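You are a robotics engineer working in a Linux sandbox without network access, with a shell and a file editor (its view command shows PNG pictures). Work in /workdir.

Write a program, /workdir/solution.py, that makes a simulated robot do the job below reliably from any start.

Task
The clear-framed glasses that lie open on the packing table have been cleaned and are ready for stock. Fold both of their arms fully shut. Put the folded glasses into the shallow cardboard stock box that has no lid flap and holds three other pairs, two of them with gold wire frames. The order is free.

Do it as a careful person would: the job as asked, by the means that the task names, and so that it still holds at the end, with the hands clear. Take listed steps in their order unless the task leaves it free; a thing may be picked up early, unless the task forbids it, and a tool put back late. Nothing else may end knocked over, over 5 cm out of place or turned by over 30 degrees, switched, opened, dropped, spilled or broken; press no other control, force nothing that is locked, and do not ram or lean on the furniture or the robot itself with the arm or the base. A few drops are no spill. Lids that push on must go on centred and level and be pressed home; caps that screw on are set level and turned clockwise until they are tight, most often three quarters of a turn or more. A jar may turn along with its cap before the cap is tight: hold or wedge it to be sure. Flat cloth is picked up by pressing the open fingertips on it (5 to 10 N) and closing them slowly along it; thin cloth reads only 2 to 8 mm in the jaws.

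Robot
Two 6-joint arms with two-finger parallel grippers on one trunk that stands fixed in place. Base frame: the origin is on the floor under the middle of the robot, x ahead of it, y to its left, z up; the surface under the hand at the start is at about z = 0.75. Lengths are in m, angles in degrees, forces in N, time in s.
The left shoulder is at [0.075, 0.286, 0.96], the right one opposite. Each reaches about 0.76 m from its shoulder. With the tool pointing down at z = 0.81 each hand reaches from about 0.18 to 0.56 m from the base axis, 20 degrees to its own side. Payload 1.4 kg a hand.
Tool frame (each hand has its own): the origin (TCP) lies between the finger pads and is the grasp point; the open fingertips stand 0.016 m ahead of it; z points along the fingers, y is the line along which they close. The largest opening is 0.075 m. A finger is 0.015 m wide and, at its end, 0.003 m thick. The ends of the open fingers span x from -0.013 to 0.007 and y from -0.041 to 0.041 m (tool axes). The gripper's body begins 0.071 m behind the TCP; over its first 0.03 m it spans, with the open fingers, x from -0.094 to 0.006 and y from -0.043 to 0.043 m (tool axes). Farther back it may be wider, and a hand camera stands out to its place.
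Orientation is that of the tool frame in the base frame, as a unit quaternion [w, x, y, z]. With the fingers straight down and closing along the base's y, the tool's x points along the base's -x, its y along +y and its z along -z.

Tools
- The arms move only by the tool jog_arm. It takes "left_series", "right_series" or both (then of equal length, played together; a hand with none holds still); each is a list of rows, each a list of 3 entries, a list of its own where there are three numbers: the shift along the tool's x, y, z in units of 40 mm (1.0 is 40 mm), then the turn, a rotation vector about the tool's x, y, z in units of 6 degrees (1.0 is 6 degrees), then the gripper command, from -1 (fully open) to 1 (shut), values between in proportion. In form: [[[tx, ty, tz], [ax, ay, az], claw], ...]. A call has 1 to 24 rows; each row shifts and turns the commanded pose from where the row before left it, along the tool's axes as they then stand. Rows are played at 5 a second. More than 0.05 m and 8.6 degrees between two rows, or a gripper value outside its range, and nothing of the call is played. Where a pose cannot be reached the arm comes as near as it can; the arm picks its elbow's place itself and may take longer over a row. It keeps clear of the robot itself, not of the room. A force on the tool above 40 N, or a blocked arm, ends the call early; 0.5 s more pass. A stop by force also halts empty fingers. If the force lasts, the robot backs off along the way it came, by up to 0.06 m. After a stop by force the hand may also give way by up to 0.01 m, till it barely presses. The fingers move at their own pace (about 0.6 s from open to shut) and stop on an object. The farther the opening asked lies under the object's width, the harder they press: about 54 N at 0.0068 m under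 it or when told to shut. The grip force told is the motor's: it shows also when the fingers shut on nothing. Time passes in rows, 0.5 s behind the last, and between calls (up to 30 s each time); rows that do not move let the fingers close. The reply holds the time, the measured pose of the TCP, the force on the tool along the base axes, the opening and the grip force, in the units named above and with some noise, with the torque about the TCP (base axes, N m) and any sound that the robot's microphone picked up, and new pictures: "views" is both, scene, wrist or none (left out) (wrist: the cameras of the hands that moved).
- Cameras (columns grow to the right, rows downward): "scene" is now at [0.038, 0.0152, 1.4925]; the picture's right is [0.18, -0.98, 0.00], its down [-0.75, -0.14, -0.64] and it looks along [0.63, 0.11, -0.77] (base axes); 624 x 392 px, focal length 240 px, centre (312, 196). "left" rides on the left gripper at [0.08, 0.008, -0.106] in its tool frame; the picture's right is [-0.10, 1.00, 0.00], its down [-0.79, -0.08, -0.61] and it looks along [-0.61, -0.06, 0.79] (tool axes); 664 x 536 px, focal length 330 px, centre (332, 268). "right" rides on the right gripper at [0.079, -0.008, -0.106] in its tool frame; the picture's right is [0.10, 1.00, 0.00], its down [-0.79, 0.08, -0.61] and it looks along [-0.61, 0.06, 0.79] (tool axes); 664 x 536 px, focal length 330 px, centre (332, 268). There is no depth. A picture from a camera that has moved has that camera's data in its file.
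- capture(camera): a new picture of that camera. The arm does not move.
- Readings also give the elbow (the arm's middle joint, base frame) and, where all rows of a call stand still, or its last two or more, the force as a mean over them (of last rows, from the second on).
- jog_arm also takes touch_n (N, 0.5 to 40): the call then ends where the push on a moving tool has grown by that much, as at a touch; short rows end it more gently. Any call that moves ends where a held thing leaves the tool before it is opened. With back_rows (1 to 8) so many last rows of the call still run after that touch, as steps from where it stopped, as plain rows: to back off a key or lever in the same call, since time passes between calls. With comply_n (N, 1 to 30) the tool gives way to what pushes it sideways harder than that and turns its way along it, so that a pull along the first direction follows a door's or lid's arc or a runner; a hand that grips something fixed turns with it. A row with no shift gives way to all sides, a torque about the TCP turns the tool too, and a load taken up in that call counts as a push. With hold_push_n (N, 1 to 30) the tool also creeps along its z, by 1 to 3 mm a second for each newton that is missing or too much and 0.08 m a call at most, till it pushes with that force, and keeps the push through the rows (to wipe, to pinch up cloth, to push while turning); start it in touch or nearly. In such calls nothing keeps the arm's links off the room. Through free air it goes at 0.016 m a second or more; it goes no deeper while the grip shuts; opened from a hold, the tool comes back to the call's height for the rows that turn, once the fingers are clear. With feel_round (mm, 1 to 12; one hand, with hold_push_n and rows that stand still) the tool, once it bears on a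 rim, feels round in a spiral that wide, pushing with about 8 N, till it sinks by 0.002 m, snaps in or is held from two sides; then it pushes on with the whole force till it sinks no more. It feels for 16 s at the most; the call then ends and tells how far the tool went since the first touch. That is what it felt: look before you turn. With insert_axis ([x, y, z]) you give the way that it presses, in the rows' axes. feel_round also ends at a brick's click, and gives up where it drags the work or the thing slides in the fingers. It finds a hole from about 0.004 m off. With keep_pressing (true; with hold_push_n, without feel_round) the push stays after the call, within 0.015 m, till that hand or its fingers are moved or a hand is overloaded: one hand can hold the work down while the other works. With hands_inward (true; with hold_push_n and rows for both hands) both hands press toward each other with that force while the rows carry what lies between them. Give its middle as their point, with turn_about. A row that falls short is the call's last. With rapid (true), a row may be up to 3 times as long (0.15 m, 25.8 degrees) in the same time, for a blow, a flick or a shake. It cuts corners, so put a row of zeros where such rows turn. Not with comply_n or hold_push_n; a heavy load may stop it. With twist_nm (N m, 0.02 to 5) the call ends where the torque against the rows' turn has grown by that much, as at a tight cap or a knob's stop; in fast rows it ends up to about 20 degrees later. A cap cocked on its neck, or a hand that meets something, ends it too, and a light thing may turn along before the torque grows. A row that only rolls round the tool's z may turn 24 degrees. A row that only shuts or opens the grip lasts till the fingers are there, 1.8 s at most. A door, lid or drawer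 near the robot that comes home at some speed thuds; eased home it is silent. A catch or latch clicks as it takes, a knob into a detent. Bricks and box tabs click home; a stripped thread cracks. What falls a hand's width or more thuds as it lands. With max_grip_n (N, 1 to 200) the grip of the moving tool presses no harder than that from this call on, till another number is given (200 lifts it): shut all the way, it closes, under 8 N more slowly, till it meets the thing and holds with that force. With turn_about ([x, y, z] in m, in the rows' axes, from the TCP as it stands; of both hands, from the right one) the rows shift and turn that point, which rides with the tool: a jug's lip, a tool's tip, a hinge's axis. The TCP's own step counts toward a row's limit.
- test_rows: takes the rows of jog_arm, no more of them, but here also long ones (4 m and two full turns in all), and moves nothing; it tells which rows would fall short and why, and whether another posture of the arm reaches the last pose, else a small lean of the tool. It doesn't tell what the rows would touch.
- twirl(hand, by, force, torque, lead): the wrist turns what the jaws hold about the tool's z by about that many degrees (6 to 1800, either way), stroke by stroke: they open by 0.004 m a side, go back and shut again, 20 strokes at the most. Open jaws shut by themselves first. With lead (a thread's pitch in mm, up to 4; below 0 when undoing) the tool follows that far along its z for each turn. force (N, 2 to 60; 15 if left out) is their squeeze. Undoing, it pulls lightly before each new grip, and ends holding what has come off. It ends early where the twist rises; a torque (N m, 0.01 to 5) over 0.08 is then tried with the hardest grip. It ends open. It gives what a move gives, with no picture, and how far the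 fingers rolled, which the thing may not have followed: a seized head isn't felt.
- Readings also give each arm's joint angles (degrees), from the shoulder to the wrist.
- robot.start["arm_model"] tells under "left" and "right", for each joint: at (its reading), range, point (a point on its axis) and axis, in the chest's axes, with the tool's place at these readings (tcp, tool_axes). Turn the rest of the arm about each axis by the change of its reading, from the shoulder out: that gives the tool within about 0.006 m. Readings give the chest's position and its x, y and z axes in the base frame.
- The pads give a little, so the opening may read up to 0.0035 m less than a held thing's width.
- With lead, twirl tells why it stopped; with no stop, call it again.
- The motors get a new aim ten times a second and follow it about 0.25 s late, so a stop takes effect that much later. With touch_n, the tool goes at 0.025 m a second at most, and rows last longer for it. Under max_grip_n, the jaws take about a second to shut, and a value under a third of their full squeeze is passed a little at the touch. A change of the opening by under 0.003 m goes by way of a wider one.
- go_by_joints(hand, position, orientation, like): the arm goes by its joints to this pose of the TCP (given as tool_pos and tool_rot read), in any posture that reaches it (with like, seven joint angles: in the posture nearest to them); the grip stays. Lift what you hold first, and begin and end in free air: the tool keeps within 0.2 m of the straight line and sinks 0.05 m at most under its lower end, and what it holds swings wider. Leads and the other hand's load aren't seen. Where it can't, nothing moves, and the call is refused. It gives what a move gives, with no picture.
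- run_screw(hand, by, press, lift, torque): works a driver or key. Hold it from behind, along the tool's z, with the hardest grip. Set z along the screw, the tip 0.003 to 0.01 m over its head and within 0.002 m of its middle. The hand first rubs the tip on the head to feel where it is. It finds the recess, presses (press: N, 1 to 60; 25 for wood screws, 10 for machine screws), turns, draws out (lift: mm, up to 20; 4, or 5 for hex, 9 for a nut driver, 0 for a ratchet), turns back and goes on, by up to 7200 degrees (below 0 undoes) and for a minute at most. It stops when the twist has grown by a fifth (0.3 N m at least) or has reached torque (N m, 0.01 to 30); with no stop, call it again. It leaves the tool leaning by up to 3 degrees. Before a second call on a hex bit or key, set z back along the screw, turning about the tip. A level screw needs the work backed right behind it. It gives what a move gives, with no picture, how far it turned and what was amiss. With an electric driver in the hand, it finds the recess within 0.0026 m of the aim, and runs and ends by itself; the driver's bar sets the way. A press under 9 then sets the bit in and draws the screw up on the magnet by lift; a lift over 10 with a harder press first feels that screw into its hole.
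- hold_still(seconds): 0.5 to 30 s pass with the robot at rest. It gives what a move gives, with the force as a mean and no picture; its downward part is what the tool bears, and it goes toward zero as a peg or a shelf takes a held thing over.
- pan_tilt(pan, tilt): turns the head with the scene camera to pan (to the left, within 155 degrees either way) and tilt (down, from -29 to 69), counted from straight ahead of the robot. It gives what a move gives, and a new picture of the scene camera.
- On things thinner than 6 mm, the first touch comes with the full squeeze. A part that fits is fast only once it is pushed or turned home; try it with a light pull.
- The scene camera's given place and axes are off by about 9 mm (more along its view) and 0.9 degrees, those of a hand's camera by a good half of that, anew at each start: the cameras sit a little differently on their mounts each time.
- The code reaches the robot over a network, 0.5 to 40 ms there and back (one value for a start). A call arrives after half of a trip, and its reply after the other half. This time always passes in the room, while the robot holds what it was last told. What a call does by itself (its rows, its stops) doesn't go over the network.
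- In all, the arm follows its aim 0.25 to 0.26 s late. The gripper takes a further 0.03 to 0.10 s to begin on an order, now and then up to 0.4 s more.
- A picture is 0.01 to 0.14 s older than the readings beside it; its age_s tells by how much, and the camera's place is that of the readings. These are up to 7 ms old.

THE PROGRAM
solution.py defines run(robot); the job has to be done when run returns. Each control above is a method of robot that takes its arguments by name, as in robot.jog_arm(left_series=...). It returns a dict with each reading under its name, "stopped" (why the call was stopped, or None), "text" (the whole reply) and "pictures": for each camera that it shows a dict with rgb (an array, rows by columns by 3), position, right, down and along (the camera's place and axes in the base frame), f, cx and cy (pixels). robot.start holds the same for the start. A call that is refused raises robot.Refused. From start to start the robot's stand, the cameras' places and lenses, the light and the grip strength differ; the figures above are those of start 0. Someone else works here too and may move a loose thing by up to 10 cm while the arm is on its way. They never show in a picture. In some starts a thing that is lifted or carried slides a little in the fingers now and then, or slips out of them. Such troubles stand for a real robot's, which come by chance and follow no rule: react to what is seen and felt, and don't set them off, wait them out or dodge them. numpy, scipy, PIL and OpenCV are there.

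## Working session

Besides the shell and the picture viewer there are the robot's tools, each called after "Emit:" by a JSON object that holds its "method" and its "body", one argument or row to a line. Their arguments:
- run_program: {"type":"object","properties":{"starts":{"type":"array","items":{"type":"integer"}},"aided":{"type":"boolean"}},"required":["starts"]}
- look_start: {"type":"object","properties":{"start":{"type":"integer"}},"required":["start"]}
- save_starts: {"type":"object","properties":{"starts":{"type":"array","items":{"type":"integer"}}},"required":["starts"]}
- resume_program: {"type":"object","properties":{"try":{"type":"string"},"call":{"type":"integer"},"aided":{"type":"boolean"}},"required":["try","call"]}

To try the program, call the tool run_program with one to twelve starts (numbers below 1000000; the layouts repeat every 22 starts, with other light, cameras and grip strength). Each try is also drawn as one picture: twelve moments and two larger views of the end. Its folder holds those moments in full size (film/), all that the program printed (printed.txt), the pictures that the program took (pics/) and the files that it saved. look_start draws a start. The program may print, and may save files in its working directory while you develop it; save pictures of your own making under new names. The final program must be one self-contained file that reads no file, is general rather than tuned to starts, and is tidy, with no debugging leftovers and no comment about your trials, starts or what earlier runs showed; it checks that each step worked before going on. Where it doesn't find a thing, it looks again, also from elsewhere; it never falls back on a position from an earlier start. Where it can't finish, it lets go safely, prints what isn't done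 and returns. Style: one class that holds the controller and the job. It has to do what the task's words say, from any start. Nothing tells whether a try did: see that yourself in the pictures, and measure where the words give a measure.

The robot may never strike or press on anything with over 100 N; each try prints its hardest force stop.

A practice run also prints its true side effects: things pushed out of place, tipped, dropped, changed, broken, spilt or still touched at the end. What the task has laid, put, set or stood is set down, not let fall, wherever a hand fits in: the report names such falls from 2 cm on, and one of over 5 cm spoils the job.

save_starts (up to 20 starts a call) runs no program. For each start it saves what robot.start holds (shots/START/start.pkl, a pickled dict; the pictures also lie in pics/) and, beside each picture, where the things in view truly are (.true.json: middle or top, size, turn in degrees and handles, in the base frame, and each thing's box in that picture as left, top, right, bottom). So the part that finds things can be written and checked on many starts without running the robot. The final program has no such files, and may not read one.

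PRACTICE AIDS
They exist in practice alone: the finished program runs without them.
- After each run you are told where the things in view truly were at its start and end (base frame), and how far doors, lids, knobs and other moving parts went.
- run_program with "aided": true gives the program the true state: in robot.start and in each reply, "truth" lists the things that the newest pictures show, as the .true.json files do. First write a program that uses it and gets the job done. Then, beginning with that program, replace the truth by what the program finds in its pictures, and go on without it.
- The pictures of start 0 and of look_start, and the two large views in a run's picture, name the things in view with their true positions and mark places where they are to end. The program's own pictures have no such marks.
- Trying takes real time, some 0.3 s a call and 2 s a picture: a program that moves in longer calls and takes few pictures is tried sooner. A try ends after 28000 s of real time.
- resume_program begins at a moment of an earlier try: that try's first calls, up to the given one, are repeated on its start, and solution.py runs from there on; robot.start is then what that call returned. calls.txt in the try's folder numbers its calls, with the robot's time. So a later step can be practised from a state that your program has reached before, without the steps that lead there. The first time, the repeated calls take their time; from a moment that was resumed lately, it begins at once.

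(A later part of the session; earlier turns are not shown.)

Emit:
{"method": "run_program", "body": {
  "starts": [108,109,110,111,112,113]
}}

```text
start 108: the program ran to its end; ended at 241 s after 213 calls; force stops 0; side effects: none; picture: runs/041_start108/film.png
truly, at the start (base frame, m): right temple arm middle [0.489, 0.003, 0.758], turned to 0.5 degrees (shut 88.0, open 0.0); left temple arm middle [0.406, -0.093, 0.757], turned to 4.0 degrees (shut 85.0, open 0.0); clear glasses middle [0.498, -0.089, 0.773], turned -129.0 degrees; left stock box top [0.623, 0.156, 0.753], turned -135.0 degrees; gold wire glasses middle [0.565, 0.214, 0.766], turned -133.0 degrees; left temple arm middle [0.57, 0.204, 0.755], turned to 85.0 degrees (shut 85.0, open 0.0); right temple arm middle [0.576, 0.212, 0.761], turned to 87.6 degrees (shut 88.0, open 0.0); gold pilot sunglasses middle [0.615, 0.165, 0.766], turned -137.0 degrees; left stock box middle [0.623, 0.156, 0.779], turned -135.0 degrees; clear plastic bag middle [0.406, -0.458, 0.753], its own corners [[0.356, -0.358, 0.755], [0.298, -0.429, 0.751], [0.461, -0.562, 0.751], [0.519, -0.491, 0.755]], 100% lying open; clear plastic bag middle [0.388, -0.479, 0.758], its own corners [[0.327, -0.385, 0.759], [0.277, -0.462, 0.762], [0.452, -0.576, 0.753], [0.503, -0.5, 0.759]], 100% lying open; clear plastic bag middle [0.39, -0.48, 0.755], its own corners [[0.316, -0.397, 0.754], [0.28, -0.48, 0.764], [0.47, -0.566, 0.753], [0.507, -0.482, 0.759]], 100% lying open; cutting mat middle [0.597, -0.335, 0.751], turned -135.0 degrees; black lens cloth middle [0.55, -0.411, 0.754], its own corners [[0.536, -0.321, 0.752], [0.557, -0.398, 0.753], [0.553, -0.494, 0.769], [0.558, -0.417, 0.753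]], 73% lying open; brown oval glasses middle [0.664, 0.115, 0.766], turned -135.0 degrees; clear plastic bag middle [0.412, -0.508, 0.761], its own corners [[0.329, -0.434, 0.761], [0.302, -0.521, 0.765], [0.501, -0.584, 0.761], [0.529, -0.497, 0.762]], 100% lying open
truly, at the end (base frame, m): right temple arm middle [0.588, 0.145, 0.779], turned to 87.6 degrees (shut 88.0, open 0.0); left temple arm middle [0.596, 0.138, 0.773], turned to 85.0 degrees (shut 85.0, open 0.0); clear glasses middle [0.584, 0.134, 0.782], turned -49.0 degrees; left stock box top [0.623, 0.156, 0.753], turned -135.0 degrees; clear plastic bag middle [0.388, -0.479, 0.758], its own corners [[0.327, -0.385, 0.759], [0.277, -0.462, 0.762], [0.452, -0.576, 0.753], [0.503, -0.5, 0.759]], 100% lying open; clear plastic bag middle [0.406, -0.458, 0.753], its own corners [[0.356, -0.358, 0.755], [0.298, -0.429, 0.751], [0.461, -0.562, 0.751], [0.519, -0.491, 0.755]], 100% lying open; clear plastic bag middle [0.39, -0.48, 0.755], its own corners [[0.316, -0.397, 0.754], [0.28, -0.48, 0.764], [0.47, -0.566, 0.753], [0.507, -0.482, 0.759]], 100% lying open; clear plastic bag middle [0.412, -0.508, 0.761], its own corners [[0.329, -0.434, 0.761], [0.302, -0.521, 0.765], [0.501, -0.584, 0.761], [0.529, -0.497, 0.762]], 100% lying open; black lens cloth middle [0.55, -0.411, 0.754], its own corners [[0.536, -0.321, 0.752], [0.557, -0.398, 0.753], [0.553, -0.494, 0.769], [0.558, -0.417, 0.753]], 73% lying open; black mailer pile middle [0.294, -0.569, 0.758], turned -142.0 degrees; black mailer bag middle [0.252, -0.61, 0.77], its own corners [[0.221, -0.441, 0.77], [0.103, -0.525, 0.771], [0.288, -0.786, 0.77], [0.406, -0.702, 0.771]], 100% lying open; black mailer bag middle [0.25, -0.607, 0.767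], its own corners [[0.211, -0.44, 0.767], [0.097, -0.529, 0.767], [0.294, -0.781, 0.767], [0.408, -0.691, 0.768]], 100% lying open; cutting mat middle [0.597, -0.335, 0.751], turned -135.0 degrees; pink square glasses middle [0.583, -0.571, 0.768], turned -135.0 degrees; gold wire glasses middle [0.565, 0.214, 0.766], turned -133.0 degrees; right stock box flap middle [0.677, -0.549, 0.841], turned to -3.0 degrees (shut 90.0, open 0.0)
truly, parts that move: right temple arm turns from 88 (shut) to 0 (open) degrees: 0.5 at the start, 0.5 to 0.5 on the way, 0.5 at the end; left temple arm turns from 85 (shut) to 0 (open) degrees: 4 at the start, 4 to 4 on the way, 4 at the end; left temple arm turns from 85 (shut) to 0 (open) degrees: 85 at the start, 85 to 85 on the way, 85 at the end; right temple arm turns from 88 (shut) to 0 (open) degrees: 87.6 at the start, 87.6 to 87.6 on the way, 87.6 at the end; right temple arm turns from 88 (shut) to 0 (open) degrees: 0.5 at the start, 0.5 to 87.6 on the way, 87.6 at the end; left temple arm turns from 85 (shut) to 0 (open) degrees: 4 at the start, 4 to 85 on the way, 85 at the end; right stock box flap turns from 90 (shut) to 0 (open) degrees: -3 at the start, -3 to -3 on the way, -3 at the end; corner tab turns from 0 (shut) to 90 (open) degrees: 0 at the start, 0 to 0 on the way, 0 at the end
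The glasses are folded and lie in the stock box.

start 109: the program ran to its end; ended at 227 s after 208 calls; force stops 0; side effects: none; picture: runs/041_start109/film.png
truly, at the start (base frame, m): right temple arm middle [0.524, -0.032, 0.758], turned to 0.5 degrees (shut 88.0, open 0.0); left temple arm middle [0.442, -0.129, 0.757], turned to 4.0 degrees (shut 85.0, open 0.0); clear glasses middle [0.533, -0.124, 0.773], turned -129.0 degrees; left stock box top [0.658, 0.121, 0.753], turned -135.0 degrees; gold wire glasses middle [0.601, 0.179, 0.766], turned -133.0 degrees; left temple arm middle [0.605, 0.169, 0.755], turned to 85.0 degrees (shut 85.0, open 0.0); right temple arm middle [0.612, 0.176, 0.761], turned to 87.6 degrees (shut 88.0, open 0.0); clear plastic bag middle [0.441, -0.494, 0.753], its own corners [[0.391, -0.394, 0.755], [0.333, -0.465, 0.751], [0.496, -0.597, 0.751], [0.554, -0.526, 0.755]], 100% lying open; clear plastic bag middle [0.423, -0.514, 0.758], its own corners [[0.362, -0.42, 0.759], [0.313, -0.497, 0.762], [0.488, -0.612, 0.753], [0.538, -0.535, 0.759]], 100% lying open; clear plastic bag middle [0.426, -0.515, 0.755], its own corners [[0.351, -0.432, 0.754], [0.315, -0.516, 0.764], [0.505, -0.601, 0.753], [0.543, -0.518, 0.759]], 100% lying open
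truly, at the end (base frame, m): right temple arm middle [0.619, 0.107, 0.778], turned to 87.7 degrees (shut 88.0, open 0.0); left temple arm middle [0.628, 0.102, 0.772], turned to 85.0 degrees (shut 85.0, open 0.0); clear glasses middle [0.618, 0.096, 0.781], turned -35.0 degrees; left stock box top [0.658, 0.121, 0.753], turned -135.0 degrees; clear plastic bag middle [0.423, -0.514, 0.758], its own corners [[0.362, -0.42, 0.759], [0.313, -0.497, 0.762], [0.488, -0.612, 0.753], [0.538, -0.535, 0.759]], 100% lying open; clear plastic bag middle [0.441, -0.494, 0.753], its own corners [[0.391, -0.394, 0.755], [0.333, -0.465, 0.751], [0.496, -0.597, 0.751], [0.554, -0.526, 0.755]], 100% lying open; clear plastic bag middle [0.426, -0.515, 0.755], its own corners [[0.351, -0.432, 0.754], [0.315, -0.516, 0.764], [0.505, -0.601, 0.753], [0.543, -0.518, 0.759]], 100% lying open; clear plastic bag middle [0.448, -0.543, 0.761], its own corners [[0.364, -0.469, 0.761], [0.337, -0.557, 0.765], [0.536, -0.619, 0.761], [0.564, -0.532, 0.762]], 100% lying open; black mailer pile middle [0.329, -0.604, 0.758], turned -142.0 degrees; black mailer bag middle [0.288, -0.646, 0.77], its own corners [[0.257, -0.476, 0.77], [0.139, -0.56, 0.771], [0.324, -0.821, 0.77], [0.442, -0.737, 0.771]], 100% lying open; black lens cloth middle [0.585, -0.446, 0.754], its own corners [[0.572, -0.356, 0.752], [0.592, -0.434, 0.753], [0.589, -0.529, 0.769], [0.593, -0.453, 0.753]], 73% lying open; black mailer bag middle [0.286, -0.643, 0.767], its own corners [[0.246, -0.475, 0.767], [0.132, -0.564, 0.767], [0.33, -0.816, 0.767], [0.444, -0.727, 0.768]], 100% lying open
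truly, parts that move: right temple arm turns from 88 (shut) to 0 (open) degrees: 0.5 at the start, 0.5 to 0.5 on the way, 0.5 at the end; left temple arm turns from 85 (shut) to 0 (open) degrees: 4 at the start, 4 to 4 on the way, 4 at the end; left temple arm turns from 85 (shut) to 0 (open) degrees: 85 at the start, 85 to 85 on the way, 85 at the end; right temple arm turns from 88 (shut) to 0 (open) degrees: 87.6 at the start, 87.6 to 87.7 on the way, 87.6 at the end; right temple arm turns from 88 (shut) to 0 (open) degrees: 0.5 at the start, 0.5 to 87.7 on the way, 87.7 at the end; left temple arm turns from 85 (shut) to 0 (open) degrees: 4 at the start, 4 to 85 on the way, 85 at the end; corner tab turns from 0 (shut) to 90 (open) degrees: 0 at the start, 0 to 0 on the way, 0 at the end; corner tab turns from 0 (shut) to 90 (open) degrees: 5 at the start, 0 to 5 on the way, 5 at the end
The glasses are folded and lie in the stock box.

start 110: the program ran to its end; ended at 238 s after 219 calls; force stops 0; side effects: none; picture: runs/041_start110/film.png
truly, at the start (base frame, m): right temple arm middle [0.559, -0.068, 0.758], turned to 0.5 degrees (shut 88.0, open 0.0); left temple arm middle [0.477, -0.164, 0.757], turned to 4.0 degrees (shut 85.0, open 0.0); clear glasses middle [0.568, -0.16, 0.773], turned -130.0 degrees; left stock box top [0.694, 0.086, 0.753], turned -135.0 degrees; clear plastic bag middle [0.477, -0.529, 0.753], its own corners [[0.426, -0.429, 0.755], [0.368, -0.5, 0.751], [0.531, -0.633, 0.751], [0.589, -0.561, 0.755]], 100% lying open; clear plastic bag middle [0.458, -0.55, 0.758], its own corners [[0.398, -0.456, 0.759], [0.348, -0.533, 0.762], [0.523, -0.647, 0.753], [0.573, -0.57, 0.759]], 100% lying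 open; clear plastic bag middle [0.461, -0.551, 0.755], its own corners [[0.386, -0.468, 0.754], [0.351, -0.551, 0.764], [0.54, -0.637, 0.753], [0.578, -0.553, 0.759]], 100% lying open; gold wire glasses middle [0.636, 0.144, 0.766], turned -133.0 degrees
truly, at the end (base frame, m): right temple arm middle [0.658, 0.076, 0.78], turned to 87.7 degrees (shut 88.0, open 0.0); left temple arm middle [0.666, 0.07, 0.774], turned to 85.0 degrees (shut 85.0, open 0.0); clear glasses middle [0.654, 0.065, 0.782], turned -49.0 degrees; left stock box top [0.694, 0.086, 0.753], turned -135.0 degrees; clear plastic bag middle [0.458, -0.55, 0.758], its own corners [[0.398, -0.456, 0.759], [0.348, -0.533, 0.762], [0.523, -0.647, 0.753], [0.573, -0.57, 0.759]], 100% lying open; clear plastic bag middle [0.477, -0.529, 0.753], its own corners [[0.426, -0.429, 0.755], [0.368, -0.5, 0.751], [0.531, -0.633, 0.751], [0.589, -0.561, 0.755]], 100% lying open; clear plastic bag middle [0.461, -0.551, 0.755], its own corners [[0.386, -0.468, 0.754], [0.351, -0.551, 0.764], [0.54, -0.637, 0.753], [0.578, -0.553, 0.759]], 100% lying open; clear plastic bag middle [0.483, -0.578, 0.761], its own corners [[0.399, -0.505, 0.761], [0.372, -0.592, 0.765], [0.571, -0.655, 0.761], [0.599, -0.567, 0.762]], 100% lying open; black mailer pile middle [0.364, -0.64, 0.758], turned -142.0 degrees; black mailer bag middle [0.323, -0.681, 0.77], its own corners [[0.292, -0.512, 0.77], [0.174, -0.596, 0.771], [0.359, -0.857, 0.77], [0.477, -0.773, 0.771]], 100% lying open
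truly, parts that move: right temple arm turns from 88 (shut) to 0 (open) degrees: 0.5 at the start, 0.5 to 87.7 on the way, 87.7 at the end; left temple arm turns from 85 (shut) to 0 (open) degrees: 4 at the start, 4 to 85 on the way, 85 at the end; right temple arm turns from 88 (shut) to 0 (open) degrees: 0.5 at the start, 0.5 to 0.5 on the way, 0.5 at the end; left temple arm turns from 85 (shut) to 0 (open) degrees: 4 at the start, 4 to 4 on the way, 4 at the end; corner tab turns from 0 (shut) to 90 (open) degrees: 0 at the start, 0 to 0 on the way, 0 at the end; corner tab turns from 0 (shut) to 90 (open) degrees: 5 at the start, 0 to 5 on the way, 5 at the end; box near end wall turns from 0 (shut) to 90 (open) degrees: 3 at the start, 0 to 3 on the way, 0 at the end; left temple arm turns from 85 (shut) to 0 (open) degrees: 85 at the start, 85 to 85 on the way, 85 at the end
The glasses are folded and lie in the stock box.

start 111: the program ran to its end; ended at 270 s after 233 calls; force stops 0; side effects: none; picture: runs/041_start111/film.png
truly, at the start (base frame, m): right temple arm middle [0.559, 0.003, 0.758], turned to 0.5 degrees (shut 88.0, open 0.0); left temple arm middle [0.477, -0.093, 0.757], turned to 4.0 degrees (shut 85.0, open 0.0); clear glasses middle [0.568, -0.089, 0.773], turned -129.0 degrees; left stock box top [0.694, 0.156, 0.753], turned -135.0 degrees; clear plastic bag middle [0.477, -0.458, 0.753], its own corners [[0.426, -0.358, 0.755], [0.369, -0.429, 0.751], [0.532, -0.562, 0.751], [0.589, -0.491, 0.755]], 100% lying open; clear plastic bag middle [0.458, -0.479, 0.758], its own corners [[0.398, -0.385, 0.759], [0.348, -0.462, 0.762], [0.523, -0.576, 0.753], [0.573, -0.5, 0.759]], 100% lying open;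 clear plastic bag middle [0.461, -0.48, 0.755], its own corners [[0.386, -0.397, 0.754], [0.351, -0.48, 0.764], [0.54, -0.566, 0.753], [0.578, -0.482, 0.759]], 100% lying open
truly, at the end (base frame, m): right temple arm middle [0.668, 0.148, 0.78], turned to 87.6 degrees (shut 88.0, open 0.0); left temple arm middle [0.675, 0.142, 0.774], turned to 85.0 degrees (shut 85.0, open 0.0); clear glasses middle [0.664, 0.137, 0.783], turned -46.0 degrees; left stock box top [0.694, 0.156, 0.753], turned -135.0 degrees; clear plastic bag middle [0.458, -0.479, 0.758], its own corners [[0.398, -0.385, 0.759], [0.348, -0.462, 0.762], [0.523, -0.576, 0.753], [0.573, -0.5, 0.759]], 100% lying open; clear plastic bag middle [0.461, -0.48, 0.755], its own corners [[0.386, -0.397, 0.754], [0.351, -0.48, 0.764], [0.54, -0.566, 0.753], [0.578, -0.482, 0.759]], 100% lying open; clear plastic bag middle [0.477, -0.458, 0.753], its own corners [[0.426, -0.358, 0.755], [0.369, -0.429, 0.751], [0.532, -0.562, 0.751], [0.589, -0.491, 0.755]], 100% lying open; clear plastic bag middle [0.483, -0.508, 0.761], its own corners [[0.4, -0.434, 0.761], [0.373, -0.521, 0.765], [0.571, -0.584, 0.761], [0.599, -0.497, 0.762]], 100% lying open; black mailer pile middle [0.364, -0.569, 0.758], turned -142.0 degrees; black mailer bag middle [0.323, -0.61, 0.77], its own corners [[0.292, -0.441, 0.77], [0.174, -0.525, 0.771], [0.359, -0.786, 0.77], [0.477, -0.702, 0.771]], 100% lying open; black mailer bag middle [0.321, -0.607, 0.767], its own corners [[0.282, -0.44, 0.767], [0.168, -0.529, 0.767], [0.365, -0.781, 0.767], [0.479, -0.691, 0.768]], 100% lying open
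truly, parts that move: right temple arm turns from 88 (shut) to 0 (open) degrees: 0.5 at the start, 0.5 to 87.7 on the way, 87.6 at the end; left temple arm turns from 85 (shut) to 0 (open) degrees: 4 at the start, 4 to 85 on the way, 85 at the end; right temple arm turns from 88 (shut) to 0 (open) degrees: 0.5 at the start, 0.5 to 0.5 on the way, 0.5 at the end; corner tab turns from 0 (shut) to 90 (open) degrees: 0 at the start, 0 to 0 on the way, 0 at the end; corner tab turns from 0 (shut) to 90 (open) degrees: 5 at the start, 0 to 5 on the way, 5 at the end; box near end wall turns from 0 (shut) to 90 (open) degrees: 3 at the start, 0 to 3 on the way, 3 at the end; box front wall turns from 0 (shut) to 90 (open) degrees: 0 at the start, 0 to 0 on the way, 0 at the end; box front wall turns from 0 (shut) to 90 (open) degrees: -0 at the start, -0 to -0 on the way, -0 at the end
Trouble: the left camera has lost the glasses.
The glasses are folded and lie in the stock box.

start 112: the program ran to its end; ended at 228 s after 211 calls; force stops 0; side effects: none; picture: runs/041_start112/film.png
truly, at the start (base frame, m): right temple arm middle [0.489, 0.003, 0.758], turned to 0.5 degrees (shut 88.0, open 0.0); left temple arm middle [0.406, -0.093, 0.757], turned to 4.0 degrees (shut 85.0, open 0.0); clear glasses middle [0.498, -0.089, 0.773], turned -129.0 degrees; left stock box top [0.623, 0.156, 0.753], turned -135.0 degrees; clear plastic bag middle [0.406, -0.458, 0.753], its own corners [[0.356, -0.358, 0.755], [0.298, -0.429, 0.751], [0.461, -0.562, 0.751], [0.519, -0.491, 0.755]], 100% lying open; clear plastic bag middle [0.388, -0.479, 0.758], its own corners [[0.327, -0.385, 0.759], [0.277, -0.462, 0.762], [0.452, -0.576, 0.753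], [0.503, -0.5, 0.759]], 100% lying open; clear plastic bag middle [0.39, -0.48, 0.755], its own corners [[0.316, -0.397, 0.754], [0.28, -0.48, 0.764], [0.47, -0.566, 0.753], [0.507, -0.482, 0.759]], 100% lying open; cutting mat middle [0.597, -0.335, 0.751], turned -135.0 degrees; gold wire glasses middle [0.565, 0.214, 0.766], turned -133.0 degrees; black lens cloth middle [0.55, -0.411, 0.754], its own corners [[0.536, -0.321, 0.752], [0.557, -0.398, 0.753], [0.553, -0.494, 0.769], [0.558, -0.417, 0.753]], 73% lying open; left temple arm middle [0.57, 0.204, 0.755], turned to 85.0 degrees (shut 85.0, open 0.0); right temple arm middle [0.576, 0.212, 0.761], turned to 87.6 degrees (shut 88.0, open 0.0); clear plastic bag middle [0.412, -0.508, 0.761], its own corners [[0.329, -0.434, 0.761], [0.302, -0.521, 0.765], [0.501, -0.584, 0.761], [0.529, -0.497, 0.762]], 100% lying open
truly, at the end (base frame, m): right temple arm middle [0.58, 0.14, 0.777], turned to 87.6 degrees (shut 88.0, open 0.0); left temple arm middle [0.588, 0.135, 0.771], turned to 85.0 degrees (shut 85.0, open 0.0); clear glasses middle [0.578, 0.13, 0.781], turned -37.0 degrees; left stock box top [0.623, 0.156, 0.753], turned -135.0 degrees; clear plastic bag middle [0.388, -0.479, 0.758], its own corners [[0.327, -0.385, 0.759], [0.277, -0.462, 0.762], [0.452, -0.576, 0.753], [0.503, -0.5, 0.759]], 100% lying open; clear plastic bag middle [0.406, -0.458, 0.753], its own corners [[0.356, -0.358, 0.755], [0.298, -0.429, 0.751], [0.461, -0.562, 0.751], [0.519, -0.491, 0.755]], 100% lying open; clear plastic bag middle [0.39, -0.48, 0.755], its own corners [[0.316, -0.397, 0.754], [0.28, -0.48, 0.764], [0.47, -0.566, 0.753], [0.507, -0.482, 0.759]], 100% lying open; clear plastic bag middle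 [0.412, -0.508, 0.761], its own corners [[0.329, -0.434, 0.761], [0.302, -0.521, 0.765], [0.501, -0.584, 0.761], [0.529, -0.497, 0.762]], 100% lying open; black lens cloth middle [0.55, -0.411, 0.754], its own corners [[0.536, -0.321, 0.752], [0.557, -0.398, 0.753], [0.553, -0.494, 0.769], [0.558, -0.417, 0.753]], 73% lying open; black mailer pile middle [0.294, -0.569, 0.758], turned -142.0 degrees; black mailer bag middle [0.252, -0.61, 0.77], its own corners [[0.221, -0.441, 0.77], [0.103, -0.525, 0.771], [0.288, -0.786, 0.77], [0.406, -0.702, 0.771]], 100% lying open; black mailer bag middle [0.25, -0.607, 0.767], its own corners [[0.211, -0.44, 0.767], [0.097, -0.529, 0.767], [0.294, -0.781, 0.767], [0.408, -0.691, 0.768]], 100% lying open; cutting mat middle [0.597, -0.335, 0.751], turned -135.0 degrees; pink square glasses middle [0.583, -0.571, 0.768], turned -135.0 degrees; right stock box flap middle [0.677, -0.549, 0.841], turned to -3.0 degrees (shut 90.0, open 0.0); right temple arm middle [0.592, -0.572, 0.762], turned to 87.7 degrees (shut 88.0, open 0.0)
truly, parts that move: right temple arm turns from 88 (shut) to 0 (open) degrees: 0.5 at the start, 0.5 to 0.5 on the way, 0.5 at the end; left temple arm turns from 85 (shut) to 0 (open) degrees: 4 at the start, 4 to 4 on the way, 4 at the end; left temple arm turns from 85 (shut) to 0 (open) degrees: 85 at the start, 85 to 85 on the way, 85 at the end; right temple arm turns from 88 (shut) to 0 (open) degrees: 87.6 at the start, 87.6 to 87.7 on the way, 87.7 at the end; left temple arm turns from 85 (shut) to 0 (open) degrees: 4 at the start, 4 to 85 on the way, 85 at the end; right stock box flap turns from 90 (shut) to 0 (open) degrees: -3 at the start, -3 to -3 on the way, -3 at the end; right temple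 arm turns from 88 (shut) to 0 (open) degrees: 87.7 at the start, 87.7 to 87.7 on the way, 87.7 at the end; corner tab turns from 0 (shut) to 90 (open) degrees: 0 at the start, 0 to 0 on the way, 0 at the end
The glasses are folded and lie in the stock box.

start 113: the program ran to its end; ended at 244 s after 223 calls; force stops 0; side effects: none; picture: runs/041_start113/film.png
truly, at the start (base frame, m): right temple arm middle [0.524, -0.032, 0.758], turned to 0.5 degrees (shut 88.0, open 0.0); left temple arm middle [0.442, -0.129, 0.757], turned to 4.0 degrees (shut 85.0, open 0.0); clear glasses middle [0.533, -0.124, 0.773], turned -129.0 degrees; left stock box top [0.658, 0.121, 0.753], turned -135.0 degrees; gold wire glasses middle [0.601, 0.179, 0.766], turned -133.0 degrees; left temple arm middle [0.605, 0.169, 0.755], turned to 85.0 degrees (shut 85.0, open 0.0); right temple arm middle [0.612, 0.176, 0.761], turned to 87.6 degrees (shut 88.0, open 0.0); clear plastic bag middle [0.441, -0.494, 0.753], its own corners [[0.391, -0.394, 0.755], [0.333, -0.465, 0.751], [0.496, -0.597, 0.751], [0.554, -0.526, 0.755]], 100% lying open
truly, at the end (base frame, m): right temple arm middle [0.617, 0.113, 0.78], turned to 87.6 degrees (shut 88.0, open 0.0); left temple arm middle [0.625, 0.108, 0.774], turned to 85.0 degrees (shut 85.0, open 0.0); clear glasses middle [0.614, 0.102, 0.781], turned -42.0 degrees; left stock box top [0.658, 0.121, 0.753], turned -135.0 degrees; clear plastic bag middle [0.423, -0.514, 0.758], its own corners [[0.362, -0.42, 0.759], [0.313, -0.497, 0.762], [0.488, -0.612, 0.753], [0.538, -0.535, 0.759]], 100% lying open; clear plastic bag middle [0.441, -0.494, 0.753], its own corners [[0.391, -0.394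, 0.755], [0.333, -0.465, 0.751], [0.496, -0.597, 0.751], [0.554, -0.526, 0.755]], 100% lying open; clear plastic bag middle [0.426, -0.515, 0.755], its own corners [[0.351, -0.432, 0.754], [0.315, -0.516, 0.764], [0.505, -0.601, 0.753], [0.543, -0.518, 0.759]], 100% lying open; clear plastic bag middle [0.448, -0.543, 0.761], its own corners [[0.364, -0.469, 0.761], [0.337, -0.557, 0.765], [0.536, -0.619, 0.761], [0.564, -0.532, 0.762]], 100% lying open; black mailer pile middle [0.329, -0.604, 0.758], turned -142.0 degrees; black lens cloth middle [0.585, -0.446, 0.754], its own corners [[0.572, -0.356, 0.752], [0.592, -0.434, 0.753], [0.589, -0.529, 0.769], [0.593, -0.453, 0.753]], 73% lying open; black mailer bag middle [0.288, -0.646, 0.77], its own corners [[0.257, -0.476, 0.77], [0.139, -0.56, 0.771], [0.324, -0.821, 0.77], [0.442, -0.737, 0.771]], 100% lying open; black mailer bag middle [0.286, -0.643, 0.767], its own corners [[0.246, -0.475, 0.767], [0.132, -0.564, 0.767], [0.33, -0.816, 0.767], [0.444, -0.727, 0.768]], 100% lying open
truly, parts that move: right temple arm turns from 88 (shut) to 0 (open) degrees: 0.5 at the start, 0.5 to 0.5 on the way, 0.5 at the end; left temple arm turns from 85 (shut) to 0 (open) degrees: 4 at the start, 4 to 4 on the way, 4 at the end; left temple arm turns from 85 (shut) to 0 (open) degrees: 85 at the start, 85 to 85 on the way, 85 at the end; right temple arm turns from 88 (shut) to 0 (open) degrees: 87.6 at the start, 87.6 to 87.6 on the way, 87.6 at the end; right temple arm turns from 88 (shut) to 0 (open) degrees: 0.5 at the start, 0.5 to 87.7 on the way, 87.6 at the end; left temple arm turns from 85 (shut) to 0 (open) degrees: 4 at the start, 4 to 85 on the way, 85 at the end; corner tab turns from 0 (shut) to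 90 (open) degrees: 0 at the start, 0 to 0 on the way, 0 at the end; corner tab turns from 0 (shut) to 90 (open) degrees: 5 at the start, 0 to 5 on the way, 0 at the end
The glasses are folded and lie in the stock box.
```

```bash
cd /workdir && cmp solution.py keep/final_v2.py && echo same; ls runs/041_start111 runs/041_start111/pics | tr '\n' ' ' | cut -c1-1500; echo; awk '{print substr($0,1,90)}' runs/041_start111/calls.txt | grep -n -E "capture|pan_tilt" | tail -25
```

```text
same
runs/041_start111: calls.txt film film.png pics printed.txt solution.py  runs/041_start111/pics: 000_left.json 000_left.png 000_right.json 000_right.png 000_scene.json 000_scene.png 005_left.json 005_left.png 008_right.json 008_right.png 010_scene.json 010_scene.png 012_scene.json 012_scene.png 016_right.json 016_right.png 025_right.json 025_right.png 029_right.json 029_right.png 036_right.json 036_right.png 042_right.json 042_right.png 047_right.json 047_right.png 054_right.json 054_right.png 057_left.json 057_left.png 059_right.json 059_right.png 063_left.json 063_left.png 069_left.json 069_left.png 077_left.json 077_left.png 082_right.json 082_right.png 087_right.json 087_right.png 090_right.json 090_right.png 095_right.json 095_right.png 098_right.json 098_right.png 102_left.json 102_left.png 104_right.json 104_right.png 108_left.json 108_left.png 112_left.json 112_left.png 117_left.json 117_left.png 123_right.json 123_right.png 127_right.json 127_right.png 131_right.json 131_right.png 134_right.json 134_right.png 137_right.json 137_right.png 141_right.json 141_right.png 144_left.json 144_left.png 146_right.json 146_right.png 168_right.json 168_right.png 175_right.json 175_right.png 180_right.json 180_right.png 190_scene.json 190_scene.png 192_scene.json 192_scene.png 197_left.json 197_left.png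 201_left.json 201_left.png 206_scene.json 206_scene.png 208_scene.json 208_scene.png 212_left.json 212_left.png 216_left.json 216_left.png 219_left.json 219_left.png 223_left.json 

114:114 115.3 s capture
117:117 117.3 s capture
120:120 119.2 s capture
123:123 122.4 s capture
126:126 126.3 s capture
128:128 127.6 s capture
146:146 153.0 s capture
153:153 158.8 s capture
157:157 161.8 s capture
166:166 174.4 s pan_tilt
168:168 175.5 s capture
172:172 190.3 s capture
176:176 194.3 s capture
180:180 203.9 s pan_tilt
182:182 204.9 s capture
185:185 218.3 s capture
189:189 222.0 s capture
192:192 224.4 s capture
196:196 227.3 s capture
200:200 231.4 s capture
206:206 235.7 s capture
210:210 239.0 s capture
218:218 246.8 s capture
222:222 251.2 s capture
232:232 261.9 s capture
```

```bash
cd /workdir && python3 -c "
import cv2,numpy as np
d='runs/041_start111/pics/'
ims=[cv2.imread(d+n+'.png') for n in ('197_left','201_left','212_left')]
s=[cv2.resize(cv2.imread(d+n+'.png')[90:290,200:448],(664,536),interpolation=cv2.INTER_CUBIC) for n in ('192_scene','208_scene')]
a=np.vstack([np.hstack(ims),np.hstack(s+[s[0]*0])])
cv2.imwrite('tmp/a.png',cv2.resize(a,None,fx=.7,fy=.7,interpolation=cv2.INTER_AREA))"
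```

```text
(no output)
```

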